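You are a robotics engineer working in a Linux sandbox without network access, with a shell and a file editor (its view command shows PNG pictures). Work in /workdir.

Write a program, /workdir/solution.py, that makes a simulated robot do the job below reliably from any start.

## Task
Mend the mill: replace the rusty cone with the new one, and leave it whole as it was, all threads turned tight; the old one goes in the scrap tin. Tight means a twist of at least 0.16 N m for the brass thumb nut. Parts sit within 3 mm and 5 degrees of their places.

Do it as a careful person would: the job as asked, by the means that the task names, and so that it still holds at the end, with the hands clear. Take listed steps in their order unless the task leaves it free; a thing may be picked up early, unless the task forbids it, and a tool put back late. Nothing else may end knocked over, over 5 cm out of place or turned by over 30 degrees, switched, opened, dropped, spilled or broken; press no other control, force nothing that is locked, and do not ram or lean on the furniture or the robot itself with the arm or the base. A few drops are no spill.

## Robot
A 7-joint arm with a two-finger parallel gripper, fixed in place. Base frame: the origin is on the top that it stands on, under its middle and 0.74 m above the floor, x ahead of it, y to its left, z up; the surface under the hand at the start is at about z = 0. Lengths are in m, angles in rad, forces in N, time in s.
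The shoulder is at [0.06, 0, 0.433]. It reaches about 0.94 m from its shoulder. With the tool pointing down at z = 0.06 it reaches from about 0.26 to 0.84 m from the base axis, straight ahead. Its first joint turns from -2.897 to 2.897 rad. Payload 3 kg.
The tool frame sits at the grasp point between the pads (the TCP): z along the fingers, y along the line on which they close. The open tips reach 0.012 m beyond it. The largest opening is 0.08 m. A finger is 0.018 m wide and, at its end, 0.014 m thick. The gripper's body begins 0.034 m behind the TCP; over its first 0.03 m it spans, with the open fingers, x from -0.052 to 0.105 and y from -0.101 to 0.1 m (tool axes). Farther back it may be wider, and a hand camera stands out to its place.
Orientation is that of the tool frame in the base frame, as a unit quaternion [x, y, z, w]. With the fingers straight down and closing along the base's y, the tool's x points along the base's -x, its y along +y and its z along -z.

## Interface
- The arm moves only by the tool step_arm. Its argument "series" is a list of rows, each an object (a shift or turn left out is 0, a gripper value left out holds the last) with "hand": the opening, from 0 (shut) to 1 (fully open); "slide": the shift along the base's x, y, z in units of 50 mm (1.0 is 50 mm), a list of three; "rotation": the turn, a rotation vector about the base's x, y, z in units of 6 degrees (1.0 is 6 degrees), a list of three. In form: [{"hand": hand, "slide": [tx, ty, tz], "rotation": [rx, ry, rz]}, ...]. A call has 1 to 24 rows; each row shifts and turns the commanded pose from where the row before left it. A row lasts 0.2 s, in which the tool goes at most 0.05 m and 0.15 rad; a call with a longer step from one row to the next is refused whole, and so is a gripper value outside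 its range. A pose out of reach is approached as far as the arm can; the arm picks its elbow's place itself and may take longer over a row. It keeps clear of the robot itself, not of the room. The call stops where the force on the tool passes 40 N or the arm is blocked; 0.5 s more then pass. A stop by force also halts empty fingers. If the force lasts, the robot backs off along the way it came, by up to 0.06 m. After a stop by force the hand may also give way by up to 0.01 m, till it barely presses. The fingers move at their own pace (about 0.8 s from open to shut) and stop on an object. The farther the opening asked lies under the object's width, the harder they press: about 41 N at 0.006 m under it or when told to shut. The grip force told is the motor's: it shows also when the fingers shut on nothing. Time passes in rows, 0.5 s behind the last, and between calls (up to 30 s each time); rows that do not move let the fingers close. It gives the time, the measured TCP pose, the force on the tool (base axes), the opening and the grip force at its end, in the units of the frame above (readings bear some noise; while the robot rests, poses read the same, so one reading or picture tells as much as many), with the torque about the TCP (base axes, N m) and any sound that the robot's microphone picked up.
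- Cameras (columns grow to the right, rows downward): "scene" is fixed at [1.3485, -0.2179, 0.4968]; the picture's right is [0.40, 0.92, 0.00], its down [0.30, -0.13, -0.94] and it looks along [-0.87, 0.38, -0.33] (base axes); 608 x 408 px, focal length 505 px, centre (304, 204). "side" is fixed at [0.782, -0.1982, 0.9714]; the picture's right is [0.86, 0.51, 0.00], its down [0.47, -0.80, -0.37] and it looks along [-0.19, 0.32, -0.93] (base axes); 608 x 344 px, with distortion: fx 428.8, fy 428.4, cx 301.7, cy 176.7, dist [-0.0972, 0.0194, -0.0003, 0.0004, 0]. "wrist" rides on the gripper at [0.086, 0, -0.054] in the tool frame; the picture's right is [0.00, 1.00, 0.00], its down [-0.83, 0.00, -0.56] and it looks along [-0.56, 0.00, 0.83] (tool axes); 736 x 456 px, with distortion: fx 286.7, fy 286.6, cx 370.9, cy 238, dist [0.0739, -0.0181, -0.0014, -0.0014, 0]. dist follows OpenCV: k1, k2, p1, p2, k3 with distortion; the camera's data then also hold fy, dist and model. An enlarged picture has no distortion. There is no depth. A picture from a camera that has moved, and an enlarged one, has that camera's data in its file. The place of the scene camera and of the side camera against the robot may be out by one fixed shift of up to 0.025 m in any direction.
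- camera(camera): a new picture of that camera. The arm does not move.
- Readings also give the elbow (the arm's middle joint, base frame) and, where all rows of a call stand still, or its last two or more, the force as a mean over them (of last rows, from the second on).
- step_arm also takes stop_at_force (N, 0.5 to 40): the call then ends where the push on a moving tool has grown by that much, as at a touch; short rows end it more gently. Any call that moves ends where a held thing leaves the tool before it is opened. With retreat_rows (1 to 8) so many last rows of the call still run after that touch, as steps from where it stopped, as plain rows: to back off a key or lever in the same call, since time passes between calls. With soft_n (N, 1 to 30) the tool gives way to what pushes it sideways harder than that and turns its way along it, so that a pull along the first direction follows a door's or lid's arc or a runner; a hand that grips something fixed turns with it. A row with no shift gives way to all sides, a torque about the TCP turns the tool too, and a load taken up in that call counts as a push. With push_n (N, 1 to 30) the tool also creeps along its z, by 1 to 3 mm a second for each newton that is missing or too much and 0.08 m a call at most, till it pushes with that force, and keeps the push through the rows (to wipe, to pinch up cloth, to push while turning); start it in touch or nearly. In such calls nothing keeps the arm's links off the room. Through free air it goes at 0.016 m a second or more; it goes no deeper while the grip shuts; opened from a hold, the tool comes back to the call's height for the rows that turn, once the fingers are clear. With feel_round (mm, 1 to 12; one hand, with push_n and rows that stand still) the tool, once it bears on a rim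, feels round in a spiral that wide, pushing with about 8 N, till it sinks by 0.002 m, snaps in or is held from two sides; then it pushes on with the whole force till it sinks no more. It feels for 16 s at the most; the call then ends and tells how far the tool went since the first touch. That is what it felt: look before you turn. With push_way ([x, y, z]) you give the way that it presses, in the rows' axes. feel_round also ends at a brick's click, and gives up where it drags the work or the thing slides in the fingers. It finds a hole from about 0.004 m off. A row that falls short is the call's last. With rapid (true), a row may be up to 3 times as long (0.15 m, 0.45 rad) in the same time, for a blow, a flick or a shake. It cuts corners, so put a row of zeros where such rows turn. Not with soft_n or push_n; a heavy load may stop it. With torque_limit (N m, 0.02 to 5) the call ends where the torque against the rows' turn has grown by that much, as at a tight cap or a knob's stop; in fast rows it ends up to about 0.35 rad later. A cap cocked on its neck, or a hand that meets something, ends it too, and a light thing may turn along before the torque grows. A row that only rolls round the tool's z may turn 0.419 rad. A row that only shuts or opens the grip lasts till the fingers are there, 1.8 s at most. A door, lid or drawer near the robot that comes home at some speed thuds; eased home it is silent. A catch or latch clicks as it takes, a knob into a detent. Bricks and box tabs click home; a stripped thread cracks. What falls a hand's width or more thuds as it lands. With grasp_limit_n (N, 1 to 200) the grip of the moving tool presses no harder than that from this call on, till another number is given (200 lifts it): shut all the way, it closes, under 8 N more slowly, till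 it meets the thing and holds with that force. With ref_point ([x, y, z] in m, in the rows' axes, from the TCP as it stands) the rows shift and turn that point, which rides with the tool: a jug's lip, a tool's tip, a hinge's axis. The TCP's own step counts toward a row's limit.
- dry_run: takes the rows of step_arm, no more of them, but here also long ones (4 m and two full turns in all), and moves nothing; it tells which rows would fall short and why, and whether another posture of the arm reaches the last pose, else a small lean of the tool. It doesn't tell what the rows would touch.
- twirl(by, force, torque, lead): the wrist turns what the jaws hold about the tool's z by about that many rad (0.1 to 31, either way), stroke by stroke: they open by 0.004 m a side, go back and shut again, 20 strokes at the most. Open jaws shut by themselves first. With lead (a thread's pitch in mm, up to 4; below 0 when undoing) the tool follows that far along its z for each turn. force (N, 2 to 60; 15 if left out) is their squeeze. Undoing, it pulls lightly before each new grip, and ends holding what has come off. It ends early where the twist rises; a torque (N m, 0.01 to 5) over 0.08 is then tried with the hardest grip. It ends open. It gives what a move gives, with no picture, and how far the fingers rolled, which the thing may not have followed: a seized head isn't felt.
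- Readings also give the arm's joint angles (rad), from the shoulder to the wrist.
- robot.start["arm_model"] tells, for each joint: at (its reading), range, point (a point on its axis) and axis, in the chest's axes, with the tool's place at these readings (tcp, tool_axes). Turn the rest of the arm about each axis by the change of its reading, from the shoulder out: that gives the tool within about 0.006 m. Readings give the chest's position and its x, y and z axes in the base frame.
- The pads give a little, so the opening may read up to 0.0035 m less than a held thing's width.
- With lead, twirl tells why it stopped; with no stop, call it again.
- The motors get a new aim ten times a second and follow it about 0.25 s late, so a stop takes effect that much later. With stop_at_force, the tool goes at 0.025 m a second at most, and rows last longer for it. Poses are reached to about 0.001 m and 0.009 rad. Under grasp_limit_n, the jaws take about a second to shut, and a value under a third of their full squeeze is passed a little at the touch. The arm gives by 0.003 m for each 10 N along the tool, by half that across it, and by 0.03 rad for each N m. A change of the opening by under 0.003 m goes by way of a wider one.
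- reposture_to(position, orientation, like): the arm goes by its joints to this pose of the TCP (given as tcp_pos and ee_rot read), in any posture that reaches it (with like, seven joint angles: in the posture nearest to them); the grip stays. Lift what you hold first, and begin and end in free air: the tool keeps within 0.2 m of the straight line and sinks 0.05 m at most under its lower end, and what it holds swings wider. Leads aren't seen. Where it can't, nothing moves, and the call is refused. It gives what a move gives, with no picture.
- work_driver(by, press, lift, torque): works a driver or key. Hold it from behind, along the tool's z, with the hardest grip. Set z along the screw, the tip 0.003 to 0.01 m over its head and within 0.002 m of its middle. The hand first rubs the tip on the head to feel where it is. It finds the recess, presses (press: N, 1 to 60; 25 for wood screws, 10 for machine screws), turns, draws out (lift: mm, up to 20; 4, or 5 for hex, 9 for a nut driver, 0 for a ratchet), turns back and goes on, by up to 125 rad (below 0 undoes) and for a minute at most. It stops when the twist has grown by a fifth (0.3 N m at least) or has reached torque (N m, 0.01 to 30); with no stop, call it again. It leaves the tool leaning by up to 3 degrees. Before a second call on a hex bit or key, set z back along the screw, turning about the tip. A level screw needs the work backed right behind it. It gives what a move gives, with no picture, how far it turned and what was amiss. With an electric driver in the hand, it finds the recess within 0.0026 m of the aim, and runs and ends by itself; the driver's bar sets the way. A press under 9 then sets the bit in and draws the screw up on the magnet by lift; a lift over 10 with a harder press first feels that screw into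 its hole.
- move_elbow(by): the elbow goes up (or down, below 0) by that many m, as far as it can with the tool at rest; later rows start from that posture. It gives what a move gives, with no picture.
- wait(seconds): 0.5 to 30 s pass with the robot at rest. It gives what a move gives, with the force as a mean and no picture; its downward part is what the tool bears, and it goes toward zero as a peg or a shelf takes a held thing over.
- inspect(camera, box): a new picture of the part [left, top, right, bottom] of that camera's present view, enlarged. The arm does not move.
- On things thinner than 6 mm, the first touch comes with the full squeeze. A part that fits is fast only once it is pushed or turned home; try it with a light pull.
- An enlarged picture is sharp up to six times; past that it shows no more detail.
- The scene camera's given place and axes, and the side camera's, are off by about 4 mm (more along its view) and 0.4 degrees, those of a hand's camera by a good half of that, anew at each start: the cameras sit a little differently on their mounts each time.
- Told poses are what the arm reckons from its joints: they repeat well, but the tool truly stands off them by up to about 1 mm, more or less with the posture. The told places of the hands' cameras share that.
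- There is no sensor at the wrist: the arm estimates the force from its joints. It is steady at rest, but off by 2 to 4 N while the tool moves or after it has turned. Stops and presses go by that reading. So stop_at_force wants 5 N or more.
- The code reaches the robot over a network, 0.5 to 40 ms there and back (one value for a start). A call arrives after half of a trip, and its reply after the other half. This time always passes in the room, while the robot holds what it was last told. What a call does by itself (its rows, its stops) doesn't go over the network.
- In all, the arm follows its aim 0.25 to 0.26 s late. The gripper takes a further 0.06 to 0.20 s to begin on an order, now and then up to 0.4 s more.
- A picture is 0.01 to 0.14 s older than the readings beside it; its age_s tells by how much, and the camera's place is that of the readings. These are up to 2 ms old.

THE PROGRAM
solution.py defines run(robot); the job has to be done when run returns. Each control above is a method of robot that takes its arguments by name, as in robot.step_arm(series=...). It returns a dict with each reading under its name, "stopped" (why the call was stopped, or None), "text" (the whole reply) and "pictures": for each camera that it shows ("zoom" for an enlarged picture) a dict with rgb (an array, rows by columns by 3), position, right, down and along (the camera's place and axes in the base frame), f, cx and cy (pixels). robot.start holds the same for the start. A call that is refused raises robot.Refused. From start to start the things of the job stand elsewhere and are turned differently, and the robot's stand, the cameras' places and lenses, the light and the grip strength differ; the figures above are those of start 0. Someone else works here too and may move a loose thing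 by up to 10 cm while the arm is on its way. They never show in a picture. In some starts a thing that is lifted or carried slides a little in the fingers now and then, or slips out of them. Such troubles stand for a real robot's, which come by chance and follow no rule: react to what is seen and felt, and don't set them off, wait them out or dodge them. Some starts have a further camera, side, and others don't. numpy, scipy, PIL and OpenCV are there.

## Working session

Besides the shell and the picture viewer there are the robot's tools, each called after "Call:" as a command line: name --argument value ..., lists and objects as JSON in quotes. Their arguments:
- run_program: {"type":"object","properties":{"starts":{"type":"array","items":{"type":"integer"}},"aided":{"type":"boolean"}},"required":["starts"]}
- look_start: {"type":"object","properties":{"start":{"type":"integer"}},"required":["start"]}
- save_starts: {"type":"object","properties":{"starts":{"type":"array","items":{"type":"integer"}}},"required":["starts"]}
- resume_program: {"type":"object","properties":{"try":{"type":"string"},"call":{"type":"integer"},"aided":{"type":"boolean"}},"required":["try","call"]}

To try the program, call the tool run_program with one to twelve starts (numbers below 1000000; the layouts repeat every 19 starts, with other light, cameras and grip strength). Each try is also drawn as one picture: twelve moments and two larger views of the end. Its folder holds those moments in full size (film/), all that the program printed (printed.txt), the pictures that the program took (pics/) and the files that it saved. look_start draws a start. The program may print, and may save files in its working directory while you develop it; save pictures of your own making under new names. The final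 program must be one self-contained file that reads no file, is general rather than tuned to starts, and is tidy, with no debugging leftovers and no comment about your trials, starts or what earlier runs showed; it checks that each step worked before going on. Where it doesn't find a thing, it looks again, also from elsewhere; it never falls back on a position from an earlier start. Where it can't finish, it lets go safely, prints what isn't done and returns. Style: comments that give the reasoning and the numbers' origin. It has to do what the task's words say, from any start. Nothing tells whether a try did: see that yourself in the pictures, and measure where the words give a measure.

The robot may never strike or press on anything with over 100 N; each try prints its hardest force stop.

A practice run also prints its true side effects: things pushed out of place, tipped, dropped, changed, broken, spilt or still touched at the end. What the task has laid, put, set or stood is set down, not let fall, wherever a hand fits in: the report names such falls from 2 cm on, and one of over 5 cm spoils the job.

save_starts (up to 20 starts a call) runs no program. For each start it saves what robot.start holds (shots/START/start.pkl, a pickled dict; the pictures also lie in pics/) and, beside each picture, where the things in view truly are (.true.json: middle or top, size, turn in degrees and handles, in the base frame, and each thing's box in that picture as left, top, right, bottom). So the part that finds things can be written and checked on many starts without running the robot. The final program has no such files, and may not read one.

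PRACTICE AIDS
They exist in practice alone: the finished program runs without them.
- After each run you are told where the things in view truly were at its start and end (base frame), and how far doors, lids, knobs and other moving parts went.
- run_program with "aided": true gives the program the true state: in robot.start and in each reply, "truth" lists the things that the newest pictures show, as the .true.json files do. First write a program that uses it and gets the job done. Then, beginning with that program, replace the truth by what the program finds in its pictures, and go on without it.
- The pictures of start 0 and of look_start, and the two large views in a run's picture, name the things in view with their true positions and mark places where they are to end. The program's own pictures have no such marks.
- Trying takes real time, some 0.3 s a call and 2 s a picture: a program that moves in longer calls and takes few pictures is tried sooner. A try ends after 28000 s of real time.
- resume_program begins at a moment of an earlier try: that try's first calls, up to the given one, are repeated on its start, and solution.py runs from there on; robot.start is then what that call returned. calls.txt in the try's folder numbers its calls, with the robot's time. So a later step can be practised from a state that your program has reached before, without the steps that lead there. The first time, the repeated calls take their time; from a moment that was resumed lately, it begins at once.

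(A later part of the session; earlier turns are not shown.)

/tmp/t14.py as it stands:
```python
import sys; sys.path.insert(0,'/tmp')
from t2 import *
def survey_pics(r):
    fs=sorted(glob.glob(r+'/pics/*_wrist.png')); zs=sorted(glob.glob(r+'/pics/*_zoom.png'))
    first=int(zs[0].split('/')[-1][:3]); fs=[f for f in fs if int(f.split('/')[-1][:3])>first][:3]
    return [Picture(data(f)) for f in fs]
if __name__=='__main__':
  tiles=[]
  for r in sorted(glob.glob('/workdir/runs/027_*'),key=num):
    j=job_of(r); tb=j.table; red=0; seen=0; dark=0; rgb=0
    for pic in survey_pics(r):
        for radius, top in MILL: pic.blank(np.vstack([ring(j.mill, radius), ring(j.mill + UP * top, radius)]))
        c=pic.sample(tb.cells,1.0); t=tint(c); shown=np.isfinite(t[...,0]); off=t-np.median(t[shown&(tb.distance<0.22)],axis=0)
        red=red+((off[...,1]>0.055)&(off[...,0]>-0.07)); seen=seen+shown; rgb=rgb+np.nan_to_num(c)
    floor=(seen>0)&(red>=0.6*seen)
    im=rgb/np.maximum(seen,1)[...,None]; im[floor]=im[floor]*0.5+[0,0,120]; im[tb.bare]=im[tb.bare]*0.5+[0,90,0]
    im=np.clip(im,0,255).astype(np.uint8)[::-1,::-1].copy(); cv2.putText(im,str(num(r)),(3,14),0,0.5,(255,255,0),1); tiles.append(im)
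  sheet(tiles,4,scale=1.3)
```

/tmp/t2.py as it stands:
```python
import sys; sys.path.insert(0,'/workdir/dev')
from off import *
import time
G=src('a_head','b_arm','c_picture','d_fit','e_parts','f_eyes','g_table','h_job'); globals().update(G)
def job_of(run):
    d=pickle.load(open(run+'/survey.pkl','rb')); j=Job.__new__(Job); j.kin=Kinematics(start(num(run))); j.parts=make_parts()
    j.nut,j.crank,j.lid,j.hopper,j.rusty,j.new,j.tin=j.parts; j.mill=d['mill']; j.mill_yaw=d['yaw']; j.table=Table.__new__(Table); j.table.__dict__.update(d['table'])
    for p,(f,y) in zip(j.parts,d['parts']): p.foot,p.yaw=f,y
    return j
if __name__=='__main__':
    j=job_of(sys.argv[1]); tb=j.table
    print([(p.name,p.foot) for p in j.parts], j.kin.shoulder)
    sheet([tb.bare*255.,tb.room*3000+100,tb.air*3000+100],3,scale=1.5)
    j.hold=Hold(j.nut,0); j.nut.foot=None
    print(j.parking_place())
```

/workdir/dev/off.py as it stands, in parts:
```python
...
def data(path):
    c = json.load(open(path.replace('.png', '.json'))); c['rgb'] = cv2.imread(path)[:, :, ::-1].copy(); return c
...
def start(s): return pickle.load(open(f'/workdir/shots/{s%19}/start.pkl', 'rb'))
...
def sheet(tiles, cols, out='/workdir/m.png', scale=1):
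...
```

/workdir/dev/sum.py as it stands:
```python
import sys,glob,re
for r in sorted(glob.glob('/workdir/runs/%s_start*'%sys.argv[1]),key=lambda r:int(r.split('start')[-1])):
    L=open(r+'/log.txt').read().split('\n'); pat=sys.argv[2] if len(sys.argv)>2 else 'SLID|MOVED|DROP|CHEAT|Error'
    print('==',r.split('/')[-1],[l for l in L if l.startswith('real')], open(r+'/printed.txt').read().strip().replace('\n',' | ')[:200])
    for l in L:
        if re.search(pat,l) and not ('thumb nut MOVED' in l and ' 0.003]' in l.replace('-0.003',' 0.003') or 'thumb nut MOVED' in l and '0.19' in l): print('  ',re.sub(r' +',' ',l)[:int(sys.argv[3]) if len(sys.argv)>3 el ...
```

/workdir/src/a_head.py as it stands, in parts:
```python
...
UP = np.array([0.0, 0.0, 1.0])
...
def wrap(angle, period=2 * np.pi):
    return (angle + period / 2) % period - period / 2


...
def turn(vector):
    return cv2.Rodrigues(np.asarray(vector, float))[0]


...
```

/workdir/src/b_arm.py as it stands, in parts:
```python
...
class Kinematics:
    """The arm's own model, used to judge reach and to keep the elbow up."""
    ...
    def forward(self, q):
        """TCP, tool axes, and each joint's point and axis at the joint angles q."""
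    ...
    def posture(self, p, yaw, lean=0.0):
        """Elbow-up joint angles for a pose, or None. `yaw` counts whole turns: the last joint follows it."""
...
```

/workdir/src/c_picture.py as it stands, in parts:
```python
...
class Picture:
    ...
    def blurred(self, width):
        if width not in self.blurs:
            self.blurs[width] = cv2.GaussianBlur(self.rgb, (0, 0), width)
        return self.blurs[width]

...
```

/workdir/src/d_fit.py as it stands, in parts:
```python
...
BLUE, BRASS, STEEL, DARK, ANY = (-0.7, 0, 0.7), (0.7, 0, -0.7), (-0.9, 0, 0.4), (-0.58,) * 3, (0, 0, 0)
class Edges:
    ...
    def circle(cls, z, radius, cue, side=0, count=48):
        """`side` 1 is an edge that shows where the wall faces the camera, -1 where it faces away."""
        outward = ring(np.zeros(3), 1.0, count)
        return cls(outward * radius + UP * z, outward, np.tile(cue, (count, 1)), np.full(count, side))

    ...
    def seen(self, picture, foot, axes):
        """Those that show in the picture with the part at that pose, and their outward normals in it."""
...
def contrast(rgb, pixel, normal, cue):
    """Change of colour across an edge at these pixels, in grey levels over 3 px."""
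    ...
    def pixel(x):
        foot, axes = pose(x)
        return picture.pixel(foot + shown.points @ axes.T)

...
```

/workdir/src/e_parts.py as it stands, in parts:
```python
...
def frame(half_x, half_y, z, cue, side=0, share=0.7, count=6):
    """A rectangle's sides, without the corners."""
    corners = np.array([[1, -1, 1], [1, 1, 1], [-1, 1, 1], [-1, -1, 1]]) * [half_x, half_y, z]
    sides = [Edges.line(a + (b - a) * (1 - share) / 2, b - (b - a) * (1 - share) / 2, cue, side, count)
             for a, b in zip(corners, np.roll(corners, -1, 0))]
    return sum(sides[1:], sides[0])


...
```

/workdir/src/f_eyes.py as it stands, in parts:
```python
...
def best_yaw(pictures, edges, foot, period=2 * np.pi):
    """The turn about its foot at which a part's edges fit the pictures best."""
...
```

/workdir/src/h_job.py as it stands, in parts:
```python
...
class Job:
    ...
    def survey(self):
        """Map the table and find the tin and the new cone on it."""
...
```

```bash
cd /workdir && for r in runs/02[3-9]_* runs/03[01]_*; do grep -H -B3 -A0 '^DROP' $r/log.txt | grep -v 'best yaw\|way_to\|parking_place' | sed 's/runs.//; s/.log.txt//' | tr -s ' ' | cut -c1-170; done | head -70
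```

```text
027_start23- # hopper lid HELD [-0.0008 0.0003 0.0199] yaw 0 tilt 0 t 413.0
027_start23- # hopper lid SLID [0.3816 0.0308 0.7796] by [0.3824 0.0305 0.7597] yaw 73 tilt 93 t 416.4 tcp [0.6155 0.0311 0.2805] gap 0.0
027_start23:DROP [0.6155 0.0311 0.2805] yaw 94.8 F [-0.9, -1.0, 1.7] gap 0.0 q [ 0.1 0.2 -0. 2.2 0. 0.7 -1.6] t 416.4 stopped in row 15: the held thing left the tool; the
027_start28-pick new cone -> True t 318.9 real 256
027_start28- # new cone HELD [-0.0005 -0.0001 0.137 ] yaw -90 tilt 0 t 321.1
027_start28:DROP [0.6897 0.0825 0.182 ] yaw 137.3 F [-1.2, -1.6, 0.2] gap 0.0 q [ 0.2 0.6 -0.1 1.9 0.1 0.6 -2.3] t 321.1 stopped in row 8: the held thing left the tool; t
031_start36-pick lid -> True t 409.4 real 278
031_start36- # hopper lid HELD [ 0.0002 -0.0015 0.113 ] yaw -0 tilt 0 t 411.7
031_start36:DROP [0.5786 0.4243 0.125 ] yaw 180.2 F [-0.5, 0.8, -3.9] gap 0.0 q [ 0.5 0.8 0.2 1.7 -0.3 0.7 -2.3] t 411.7 stopped in row 9: the held thing left the tool; t
031_start37-pick crank -> True t 172.4 real 123
031_start37- # mill crank HELD [-0.1673 0.0267 0.2661] yaw -147 tilt 95 t 174.5
031_start37:DROP [0.2689 0.4383 0.2807] yaw 45.0 F [-0.5, 1.1, -1.5] gap 0.0 q [ 1. 0.1 0.1 2.4 -0. 0.6 0.4] t 174.5 
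031_start48-pick new cone -> True t 312.0 real 208
031_start48- # new cone HELD [-0.0002 0.0007 0.2263] yaw -88 tilt 0 t 315.0
031_start48:DROP [ 0.432 -0.1998 0.2713] yaw 37.3 F [-0.7, 0.1, 0.7] gap 0.0 q [-0.6 -0.1 0.1 2.6 0. 0.6 -1.2] t 315.0 stopped in row 13: the held thing left the tool; th
--
031_start48-pick new cone -> True t 351.4 real 230
031_start48- # new cone HELD [ 0.0011 -0.0001 0.1218] yaw -90 tilt 0 t 353.5
031_start48:DROP [ 0.4326 -0.2003 0.1668] yaw 40.1 F [0.1, 0.4, 0.0] gap 0.0 q [-0.6 0.2 0.1 2.6 -0.1 0.3 -1.1] t 353.5 stopped in row 8: the held thing left the tool; th
031_start49-pick lid -> True t 392.9 real 263
031_start49- # hopper lid HELD [0.0004 0.0056 0.1299] yaw -35 tilt 0 t 395.4
031_start49:DROP [0.7957 0.1196 0.1419] yaw -29.5 F [1.0, 0.6, 0.1] gap 0.0 q [ 0.3 1. -0.2 1.3 0.2 0.9 0.6] t 395.4 stopped in row 10: the held thing left the tool; the 
--
031_start49-pick lid -> True t 425.2 real 287
031_start49- # hopper lid HELD [-0.0003 0.0213 0.2422] yaw -79 tilt 0 t 428.7
031_start49:DROP [0.7993 0.1249 0.2542] yaw 30.0 F [-0.2, -2.3, 1.6] gap 0.0 q [ 0.2 0.8 -0.1 1.3 0.1 1. -0.4] t 428.7 stopped in row 15: the held thing left the tool; th
```

```bash
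cd /workdir && python dev/sum.py 031 'SLID' 140 | head -50; sed -n 1,60p runs/031_start32/log.txt | grep -n 'rusty\|tin_place' | cut -c1-170 | head
```

```text
== 031_start32 ['real 421.4488101005554'] looking for the rusty cone | looking for the rusty cone | looking for the rusty cone | looking for the rusty cone | looking for the new cone | looking for the new cone | looking for the new cone | loo
    # rusty cone SLID [0.0957 0.1884 0.2347] by [ 0.1532 0.293 -0.0394] yaw -79 tilt 0 t 431.0 tcp [0.3362 0.5002 0.3788] gap 0.0129
== 031_start33 ['real 455.9317400455475'] done
== 031_start34 ['real 458.0085461139679'] done
    # mill crank SLID [-0.0352 0.0006 -0.0019] by [-0.0005 0.0003 0.0031] yaw 0 tilt 7 t 190.2 tcp [0.4047 0.6028 0.3041] gap 0.0291
    # mill crank SLID [-0.0341 0.0008 -0.006 ] by [ 0.0011 0.0002 -0.0041] yaw 1 tilt 0 t 200.1 tcp [0.4048 0.6025 0.0129] gap 0.0291
== 031_start35 ['real 544.452038526535'] done
    # brass thumb nut SLID [0.0019 0.0013 0.0097] by [0.0011 0.0004 0.003 ] yaw 61 tilt 0 t 145.8 tcp [0.5231 0.2574 0.2807] gap 0.0285
    # mill crank SLID [-0.0348 -0.0012 -0.0058] by [ 0.0017 -0.0004 -0.0022] yaw 2 tilt 0 t 187.9 tcp [0.5693 0.3026 0.0129] gap 0.0293
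    # hopper lid SLID [0.0012 0.0008 0.0108] by [ 0.0018 0.0024 -0.0005] yaw 0 tilt 0 t 210.4 tcp [0.4483 0.1683 0.2798] gap 0.0293
    # hopper lid SLID [-0.0005 -0.0012 0.0175] by [-0.0014 -0.0015 0.0061] yaw -0 tilt 0 t 400.4 tcp [0.3737 0.3336 0.2805] gap 0.0293
    # brass thumb nut SLID [ 0.0004 -0.0014 0.0076] by [-0.0013 -0.0024 0.0019] yaw 60 tilt 1 t 557.7 tcp [0.3802 0.3292 0.2796] gap 0.0289
== 031_start36 ['real 485.70594787597656'] the lid slipped out of the fingers | looking for the lid | looking for the crank | done
== 031_start37 ['real 200.91683650016785'] the crank slipped out of the fingers | looking for the crank | looking for the crank | looking for the crank | looking for the crank | looking for the crank | looking for the crank | not done: the cra
    # brass thumb nut SLID [ 0.0003 -0.0004 0.0099] by [0.0007 0.0001 0.0035] yaw 180 tilt 1 t 145.6 tcp [0.434 0.4235 0.0649] gap 0.0284
== 031_start45 ['real 436.74589824676514'] done
== 031_start46 ['real 344.6019968986511'] looking for the nut | not done: the nut was not found
== 031_start48 ['real 536.2203726768494'] the new cone slipped out of the fingers | looking for the new cone | the new cone slipped out of the fingers | looking for the new cone | done
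    # hopper lid SLID [-0.0003 0.0002 0.0183] by [ 0.0002 -0.0001 0.0069] yaw -0 tilt 0 t 218.5 tcp [ 0.4667 -0.5629 0.2803] gap 0.0289
    # brass hopper SLID [-0.0127 0.0444 0.0181] by [ 0.0032 0.0012 -0.0014] yaw 6 tilt 9 t 488.6 tcp [ 0.3008 -0.2712 0.1409] gap 0.003
== 031_start49 ['real 507.2393629550934'] the lid slipped out of the fingers | looking for the lid | the lid slipped out of the fingers | looking for the lid | done
    # brass thumb nut SLID [-0. -0. 0.0084] by [ 0.0001 -0.0002 0.0024] yaw -179 tilt 0 t 141.9 tcp [ 0.585 -0.045 0.2804] gap 0.0286
55:tin_place  -> None t 258.7 real 173
56:tin_place  -> (array([0.3359, 0.4999, 0.004 ]), np.float64(2.166445112649508)) t 258.7 real 173
57:   best yaw rusty cone [0.035 2.339]
58:way_to_grip rusty cone  -> 2.3387411976724017 t 258.7 real 173
59:pick rusty cone  -> False t 274.9 real 179
60:search rusty cone -> None t 286.4 real 186
```

```bash
cd /workdir && tail -12 runs/031_start46/log.txt | cut -c1-200; ls runs/031_start46/pics | tail -12; python - <<'E'
import sys,glob; sys.path.insert(0,'/workdir/dev')
from off import *
fs=sorted(glob.glob('/workdir/runs/031_start46/pics/*_wrist.png'))[-3:]
sheet([data(f)['rgb'] for f in fs],2)
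E
```

```text
   above seat 0.0011
   # mill crank free [ 0.427 -0.258  0.176] yaw -46 tilt 3 t 457.8
  height crank above seat 0.6 share 0.55 ([0.154, 0.197], -46.0, 3)
mount -> True t 458.9 real 327
   best yaw nut [0.046 1.572]
way_to_grip nut  -> 1.5722097569451412 t 458.9 real 327
  check nut moved [-0.2  0.6] err [-0.3  0.5] yaw err 0.0 share 0.94
   # brass thumb nut MOVED [ 0.33  -0.32   0.008] by [0.001 0.063 0.   ] yaw 151 tilt 0 t 471.5 tcp [ 0.3286 -0.3824  0.0432] gap 0.045
  check nut moved [-4.4 -0.2] err [ -5.6 -62.7] yaw err 0.0 share 0.10
pick nut  -> False t 471.5 real 335
   # brass thumb nut MOVED [ 0.331 -0.307  0.008] by [0.001 0.013 0.   ] yaw 151 tilt 0 t 475.1 tcp [ 0.3287 -0.3826  0.2795] gap 0.045
real 344.6019968986511
293_zoom.json
293_zoom.png
299_zoom.json
299_zoom.png
301_zoom.json
301_zoom.png
306_wrist.json
306_wrist.png
308_wrist.json
308_wrist.png
311_wrist.json
311_wrist.png
```

View /workdir/m.png

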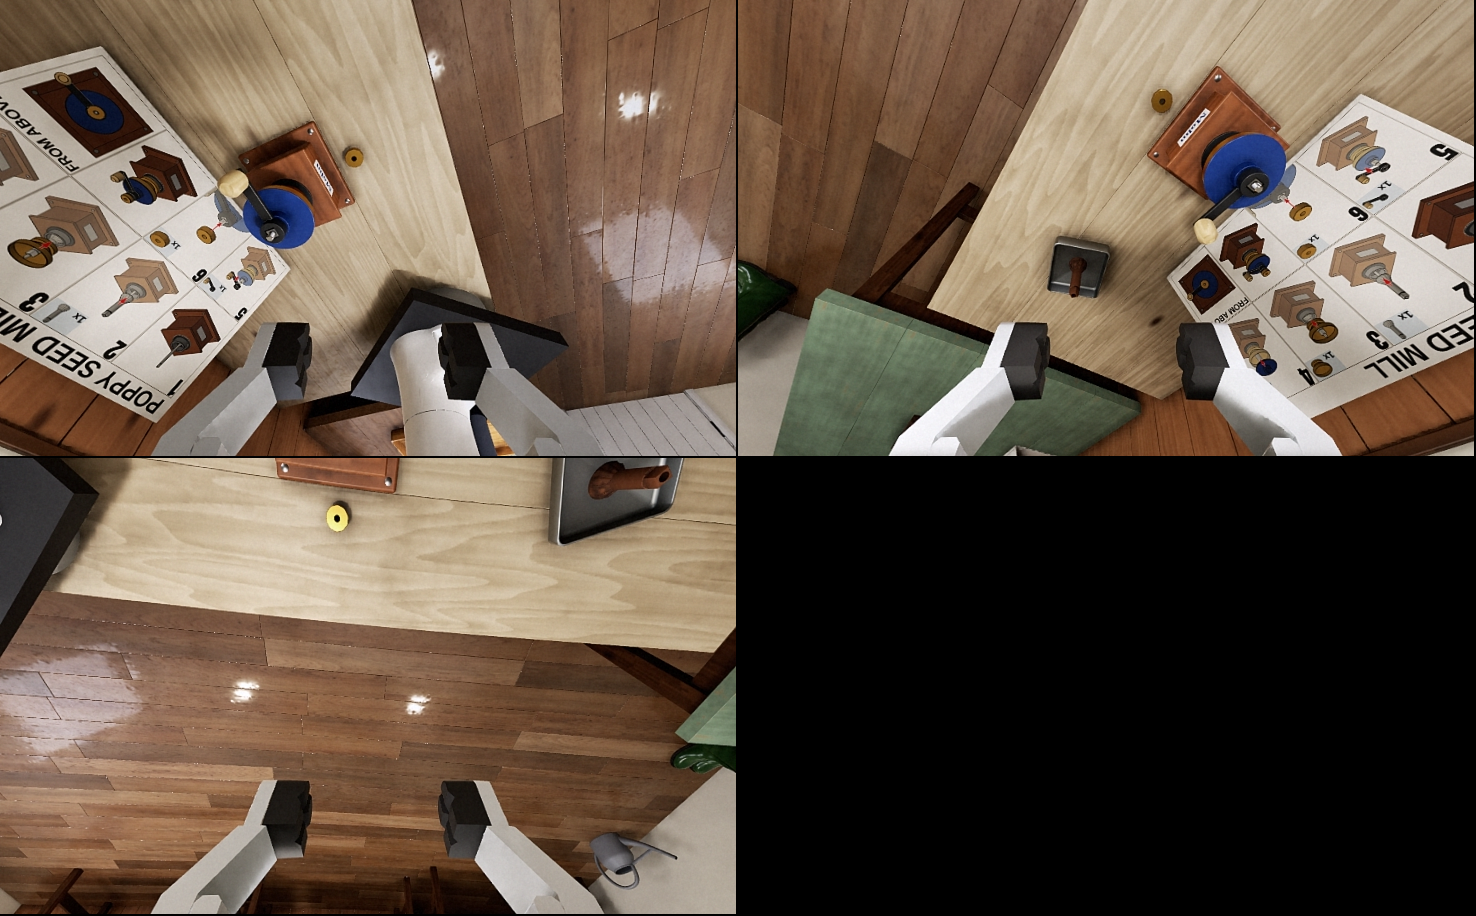

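```bash
cd /workdir && grep -h DROPTEST runs/032_*/log.txt | tr -s ' ' | cut -c10-130 | sort | awk '{print}' | head -60
```

```text
crank phase 0 from [ 0. -0. 0.27] to [0.038 0. 0.179] tilt 15 [0.147, 0.211]
crank phase 0 from [-0. -0. 0.27] to [0.202 0.006 0.023] tilt 172 [-0.002, 0.049]
crank phase 0 from [-0. 0. 0.25] to [ 0.035 -0. 0.176] tilt 3 [0.154, 0.197]
crank phase 0 from [-0. 0. 0.27] to [ 0.038 -0.001 0.179] tilt 14 [0.148, 0.21]
crank phase 0 from [0. 0. 0.25] to [0.035 0.001 0.179] tilt 4 [0.156, 0.201]
crank phase 1 from [ 0.02 -0. 0.27] to [ 0.19 -0.108 0.019] tilt 0 [0.0, 0.038]
crank phase 1 from [ 0.04 -0.06 0.27] to [ 0.184 -0.035 0.014] tilt 90 [-0.003, 0.031]
crank phase 1 from [ 0.06 -0.18 0.27] to [ 0.039 -0.232 0.019] tilt 0 [0.0, 0.038]
crank phase 1 from [-0.08 -0.16 0.27] to [-0.098 -0.114 0.019] tilt 0 [0.0, 0.038]
crank phase 1 from [0.18 0.03 0.27] to [ 0.162 -0. 0.019] tilt 0 [0.0, 0.038]
crank phase 1 from [0.27 0.02 0.27] to [0.259 0.001 0.019] tilt 0 [0.0, 0.038]
crank phase 2 from [-0.08 -0.18 0.18] to [-0.098 -0.221 0.008] tilt 157 [-0.029, 0.045]
crank trouble Dropped(<<run_path>.Part object at 0x7f5835fb6210>)
hopper phase 0 from [ 0. -0. 0.23] to [0.001 0.007 0.12 ] tilt 11 [0.087, 0.153]
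hopper phase 0 from [-0. -0. 0.22] to [0.001 0.001 0.117] tilt 0 [0.093, 0.14]
hopper phase 0 from [-0. -0. 0.23] to [ 0. -0. 0.117] tilt 0 [0.093, 0.14]
hopper phase 0 from [-0. -0. 0.23] to [ 0.002 -0.008 0.12 ] tilt 11 [0.088, 0.153]
hopper phase 0 from [0. 0. 0.23] to [-0. -0. 0.117] tilt 0 [0.093, 0.14]
hopper phase 1 from [ 0.12 -0.12 0.23] to [ 0.216 -0.203 0.024] tilt 0 [0.0, 0.047]
hopper phase 1 from [-0.02 0.01 0.23] to [-0.205 0.12 0.024] tilt 0 [0.0, 0.047]
hopper phase 1 from [-0.04 -0.01 0.23] to [-0.012 -0. 0.157] tilt 49 [0.106, 0.207]
hopper phase 1 from [-0.05 -0.05 0.23] to [-0.004 -0.008 0.12 ] tilt 11 [0.085, 0.155]
hopper phase 1 from [-0.06 -0.06 0.23] to [-0.186 -1.012 -0.703] tilt 66 [-0.76, -0.647]
hopper phase 1 from [-0.11 -0.13 0.23] to [-0.238 -0.33 -0.716] tilt 0 [-0.74, -0.693]
hopper phase 2 from [-0.12 -0.14 0.17] to [-0.122 -0.135 0.024] tilt 0 [0.0, 0.047]
lid phase 0 from [ 0. -0. 0.26] to [-0. 0. 0.146] tilt 0 [0.134, 0.157]
lid phase 0 from [-0. -0. 0.22] to [-0. -0. 0.146] tilt 0 [0.134, 0.157]
lid phase 0 from [-0. -0. 0.24] to [ 0.001 -0. 0.146] tilt 0 [0.134, 0.157]
lid phase 0 from [-0. -0. 0.24] to [-0. -0. 0.146] tilt 0 [0.134, 0.157]
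lid phase 0 from [-0. -0. 0.26] to [ 0.001 -0.001 0.146] tilt 0 [0.134, 0.157]
lid phase 0 from [-0. -0. 0.26] to [-0.002 0. 0.146] tilt 0 [0.134, 0.157]
lid phase 0 from [0. 0. 0.24] to [-0.001 -0. 0.146] tilt 0 [0.134, 0.157]
lid phase 1 from [ 0.11 -0.04 0.26] to [0.129 0.169 0.012] tilt 180 [0.0, 0.023]
lid phase 1 from [ 0.12 -0.09 0.26] to [ 0.046 -0.153 0.022] tilt 0 [0.01, 0.033]
lid phase 1 from [ 0.25 -0.12 0.26] to [ 0.2 -0.093 0.012] tilt 0 [0.0, 0.023]
lid phase 2 from [ 0.09 -0.16 0.03] to [ 0.091 -0.164 0.02 ] tilt 13 [-0.003, 0.042]
lid phase 2 from [-0.02 -0.18 0.03] to [-0.016 -0.184 0.02 ] tilt 13 [-0.005, 0.045]
nut phase 0 from [ 0. -0. 0.25] to [-0. -0. 0.19] tilt 0 [0.182, 0.198]
nut phase 0 from [-0. -0. 0.27] to [-0. -0. 0.19] tilt 0 [0.182, 0.198]
nut phase 0 from [-0. -0. 0.27] to [-0. 0.001 0.19 ] tilt 0 [0.182, 0.198]
nut phase 0 from [-0. 0. 0.27] to [-0. 0. 0.19] tilt 0 [0.182, 0.198]
nut phase 0 from [-0. 0. 0.27] to [-0. 0.001 0.19 ] tilt 0 [0.182, 0.198]
nut phase 1 from [ 0.02 -0.15 0.27] to [ 0.013 -0.135 0.008] tilt 0 [0.0, 0.016]
nut phase 1 from [ 0.04 -0.13 0.27] to [ 0.032 -0.095 0.008] tilt 0 [0.0, 0.016]
nut phase 1 from [ 0.05 -0.06 0.27] to [-0. 0. 0.19] tilt 0 [0.182, 0.198]
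nut phase 1 from [ 0.12 -0.16 0.27] to [ 0.114 -0.154 0.008] tilt 0 [0.0, 0.016]
nut phase 1 from [-0.05 -0.16 0.27] to [-0.048 -0.153 0.008] tilt 0 [0.0, 0.016]
nut phase 2 from [ 0.05 -0.16 0.23] to [ 0.053 -0.159 0.008] tilt 0 [0.0, 0.016]
nut phase 2 from [-0.02 -0.16 0.23] to [-0.015 -0.165 0.008] tilt 0 [0.0, 0.016]
rusty cone no pick
rusty cone phase 0 from [ 0. -0. 0.21] to [ 0.001 -0. 0.128] tilt 0 [0.083, 0.173]
rusty cone phase 0 from [-0. -0. 0.17] to [ 0. -0.001 0.128] tilt 0 [0.083, 0.173]
rusty cone phase 0 from [-0. -0. 0.19] to [-0. 0. 0.128] tilt 0 [0.083, 0.173]
rusty cone phase 0 from [-0. -0. 0.2] to [ 0. -0. 0.128] tilt 0 [0.083, 0.173]
rusty cone phase 0 from [-0. -0. 0.2] to [-0. 0. 0.128] tilt 0 [0.083, 0.173]
rusty cone phase 0 from [-0. -0. 0.2] to [-0. 0.001 0.128] tilt 0 [0.083, 0.173]
rusty cone phase 0 from [0. 0. 0.2] to [-0. -0. 0.128] tilt 0 [0.083, 0.173]
rusty cone phase 1 from [ 0.04 -0.14 0.2 ] to [ 0.175 -0.811 -0.727] tilt 97 [-0.75, -0.705]
rusty cone phase 1 from [-0.04 -0.15 0.2 ] to [-0.06 -0.196 0.023] tilt 82 [0.0, 0.047]
rusty cone phase 2 from [ 0.12 -0.11 0.1 ] to [ 0.119 -0.104 0.045] tilt 0 [0.0, 0.09]
```

```bash
cd /workdir && grep -n -A7 'SLID \[-0.0127' runs/031_start48/log.txt | cut -c1-170; grep -B4 'SLID \[-0.0127' runs/031_start48/log.txt | cut -c1-170; cat > /tmp/u1.py <<'E'
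import sys; sys.path.insert(0,'/tmp')
from t2 import *
k=Kinematics(start(0))
for p,yaw,lean in (([0.405,0.603,0.014],1.0,0),([0.45,0,0.014],0,0),([0.6,0,0.047],1.57,0.78),([0.8,0,0.014],0,0),([0.6,0,0.047],0,0.78)):
    q=k.posture(np.array(p),yaw,lean); t,R,pts,ax=k.forward(q); print(p,q); print(pts[3:]-t)
E
python /tmp/u1.py
```

```text
116:   # brass hopper SLID [-0.0127  0.0444  0.0181] by [ 0.0032  0.0012 -0.0014] yaw 6 tilt 9 t 488.6 tcp [ 0.3008 -0.2712  0.1409] gap 0.003
117-feel       [ 0.3008 -0.2712  0.1409] yaw -44.8 F [-0.1, -0.5, 0.4] gap 0.003 q [-0.8  0.5 -0.   2.3 -0.   1.2 -0. ] t 488.6 stopped in row 3: it sank and bears again,
118-   above seat 0.0004
119-   # brass hopper free [ 0.331 -0.234  0.118] yaw -39 tilt 2 t 489.5
120-  height hopper above seat -0.8 share 0.56 ([0.093, 0.14], -39.0, 0)
121-mount -> True t 490.6 real 340
122-   best yaw lid [ 0.049 -1.045]
123-way_to_grip lid  -> -1.0454910172543 t 490.6 real 340
   best yaw hopper [ 0.049 -0.785]
   # brass hopper HELD [-0.016   0.0432  0.0195] yaw 5 tilt 3 t 452.4
lower      [ 0.3034 -0.2651  0.1495] yaw -44.9 F [0.6, -0.1, 0.5] gap 0.0034 q [-0.8  0.5  0.   2.3 -0.   1.2 -0. ] t 474.0 stopped in row 17: the force on the tool chang
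   above seat 0.0090
   # brass hopper SLID [-0.0127  0.0444  0.0181] by [ 0.0032  0.0012 -0.0014] yaw 6 tilt 9 t 488.6 tcp [ 0.3008 -0.2712  0.1409] gap 0.003
[0.405, 0.603, 0.014] [ 1.0511  1.137   0.      1.4033 -0.      0.6013  0.0511]
[[-0.1853 -0.324   0.4769]
 [-0.0437 -0.0764  0.207 ]
 [-0.0437 -0.0764  0.207 ]
 [ 0.     -0.      0.1   ]]
[0.45, 0, 0.014] [-0.      0.7329  0.      2.546  -0.     -0.1373 -0.0001]
[[-0.1172 -0.      0.5987]
 [-0.088  -0.      0.207 ]
 [-0.088  -0.      0.207 ]
 [ 0.     -0.0001  0.1   ]]
[0.6, 0, 0.047] [ 0.2478  0.8573 -0.0733  1.9217 -1.0214  0.8643 -0.4917]
[[-0.2546  0.066   0.5306]
 [-0.0415  0.0905  0.2017]
 [-0.0415  0.0905  0.2017]
 [ 0.0001  0.0703  0.0711]]
[0.8, 0, 0.014] [ 0.      1.2915  0.      1.0851 -0.      0.7651  0.    ]
[[-0.4134 -0.      0.4268]
 [-0.088  -0.      0.207 ]
 [-0.088  -0.      0.207 ]
 [ 0.     -0.      0.1   ]]
[0.6, 0, 0.047] [ 0.      1.0952  0.      1.3718 -0.0001  1.4546  0.0001]
[[-0.2212 -0.      0.4573]
 [ 0.0831 -0.      0.209 ]
 [ 0.0831 -0.      0.209 ]
 [ 0.0703 -0.      0.0711]]
```

```bash
cd /workdir && cp -r src bak/src2 && cat > /tmp/u2.py <<'E'
import sys; sys.path.insert(0,'/tmp')
from t14 import *
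tiles=[]
RED=(0.3,-0.8,0.0)
for r in sorted(glob.glob('/workdir/runs/027_*')+glob.glob('/workdir/runs/031_*'),key=num):
    if not os.path.exists(r+'/survey.pkl'): continue
    j=job_of(r); pics=survey_pics(r)
    out=[]
    for E in (frame(0.075,0.075,0.012,ANY,count=10),frame(0.06,0.06,0.078,ANY,count=10),frame(0.075,0.075,0.012,ANY,count=10)+frame(0.06,0.06,0.078,ANY,count=10)):
        out.append(np.degrees(wrap(best_yaw(pics,E,j.mill,np.pi/2)-j.mill_yaw,np.pi/2)))
    print(num(r),np.round(out,1))
    if len(tiles)<6:
        pic=pics[len(tiles)%3]; c=pic.pixel(j.mill+UP*0.05).astype(int); x0,y0=max(c[0]-90,0),max(c[1]-75,0)
        im=cv2.resize(pic.rgb[y0:y0+160,x0:x0+180],None,fx=2.5,fy=2.5,interpolation=cv2.INTER_CUBIC)
        for u in pic.pixel(j.mill+E.points@turn(UP*j.mill_yaw).T): cv2.circle(im,(int((u[0]-x0+.5)*2.5),int((u[1]-y0+.5)*2.5)),1,(0,255,0),-1)
        tiles.append(im)
sheet(tiles[:3],3)
E
python /tmp/u2.py | paste - - - -
```

```text
2 [1. 1. 1.]	20 [ 0. -2.  0.]	22 [ 0. -2. -1.]	23 [-1. -2. -1.]
24 [-1. -1. -1.]	25 [-3.  3. -3.]	26 [ 0. -2. -1.]	27 [0. 5. 1.]
28 [ 0. -5.  1.]	29 [-1. -1. -1.]	30 [ 0. -1. -1.]	31 [ 0. -2. -1.]
32 [ 0. -1.  0.]	33 [ 0. -4.  0.]	34 [0. 1. 1.]	35 [0. 6. 1.]
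36 [ 1. -2.  1.]	37 [2. 1. 1.]	45 [ 0. -1. -1.]	46 [ 0. -3.  0.]
48 [ 1. -1. -1.]	49 [ 0. -2. -1.]		
```

View /workdir/m.png

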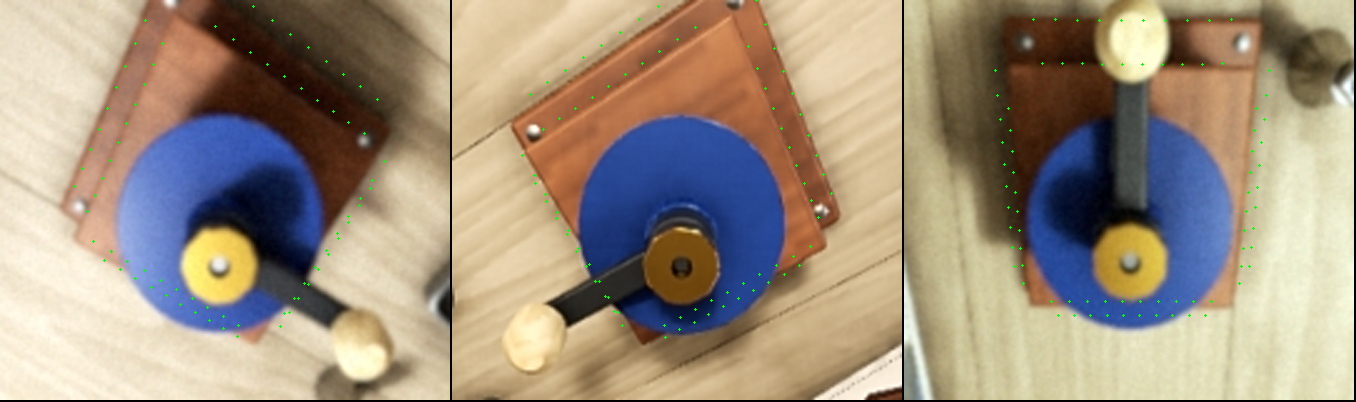

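```bash
cd /workdir && cat > /tmp/u3.py <<'E'
import sys; sys.path.insert(0,'/tmp')
from t14 import *
rs=[r for r in sorted(glob.glob('/workdir/runs/031_*'),key=num)]
data_=[(job_of(r),survey_pics(r)) for r in rs]
for z,rng in ((0.012,np.arange(0.06,0.085,0.001)),(0.078,np.arange(0.048,0.066,0.001))):
  for ax in (0,1):
    sc=[]
    for h in rng:
        s=0
        for j,pics in data_:
            E=frame(h,0.06,z,ANY,count=10) if ax==0 else frame(0.06,h,z,ANY,count=10)
            E=E[np.abs(E.outward[:,ax])>0.5]; A_=turn(UP*j.mill_yaw)
            for pic in pics:
                sh,n=E.seen(pic,j.mill,A_)
                s+=np.sum(np.clip(contrast(pic.blurred(1.0),pic.pixel(j.mill+sh.points@A_.T)[None],n,sh.cue),0,60))
        sc.append(s)
    print(z,ax,[(round(h,3),int(s/1000)) for h,s in zip(rng,sc)][::2], rng[np.argmax(sc)])
E
python /tmp/u3.py | sed 's/np.float64//g'
```

```text
0.012 0 [((0.06), 9), ((0.062), 8), ((0.064), 7), ((0.066), 6), ((0.068), 8), ((0.07), 12), ((0.072), 16), ((0.074), 22), ((0.076), 24), ((0.078), 22), ((0.08), 18), ((0.082), 14), ((0.084), 12)] 0.07600000000000001
0.012 1 [((0.06), 11), ((0.062), 10), ((0.064), 11), ((0.066), 12), ((0.068), 13), ((0.07), 14), ((0.072), 16), ((0.074), 15), ((0.076), 13), ((0.078), 12), ((0.08), 11), ((0.082), 11), ((0.084), 11)] 0.07300000000000001
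0.078 0 [((0.048), 9), ((0.05), 9), ((0.052), 9), ((0.054), 12), ((0.056), 17), ((0.058), 19), ((0.06), 17), ((0.062), 14), ((0.064), 13)] 0.05800000000000001
0.078 1 [((0.048), 11), ((0.05), 11), ((0.052), 11), ((0.054), 12), ((0.056), 13), ((0.058), 17), ((0.06), 17), ((0.062), 15), ((0.064), 14)] 0.05900000000000001
```

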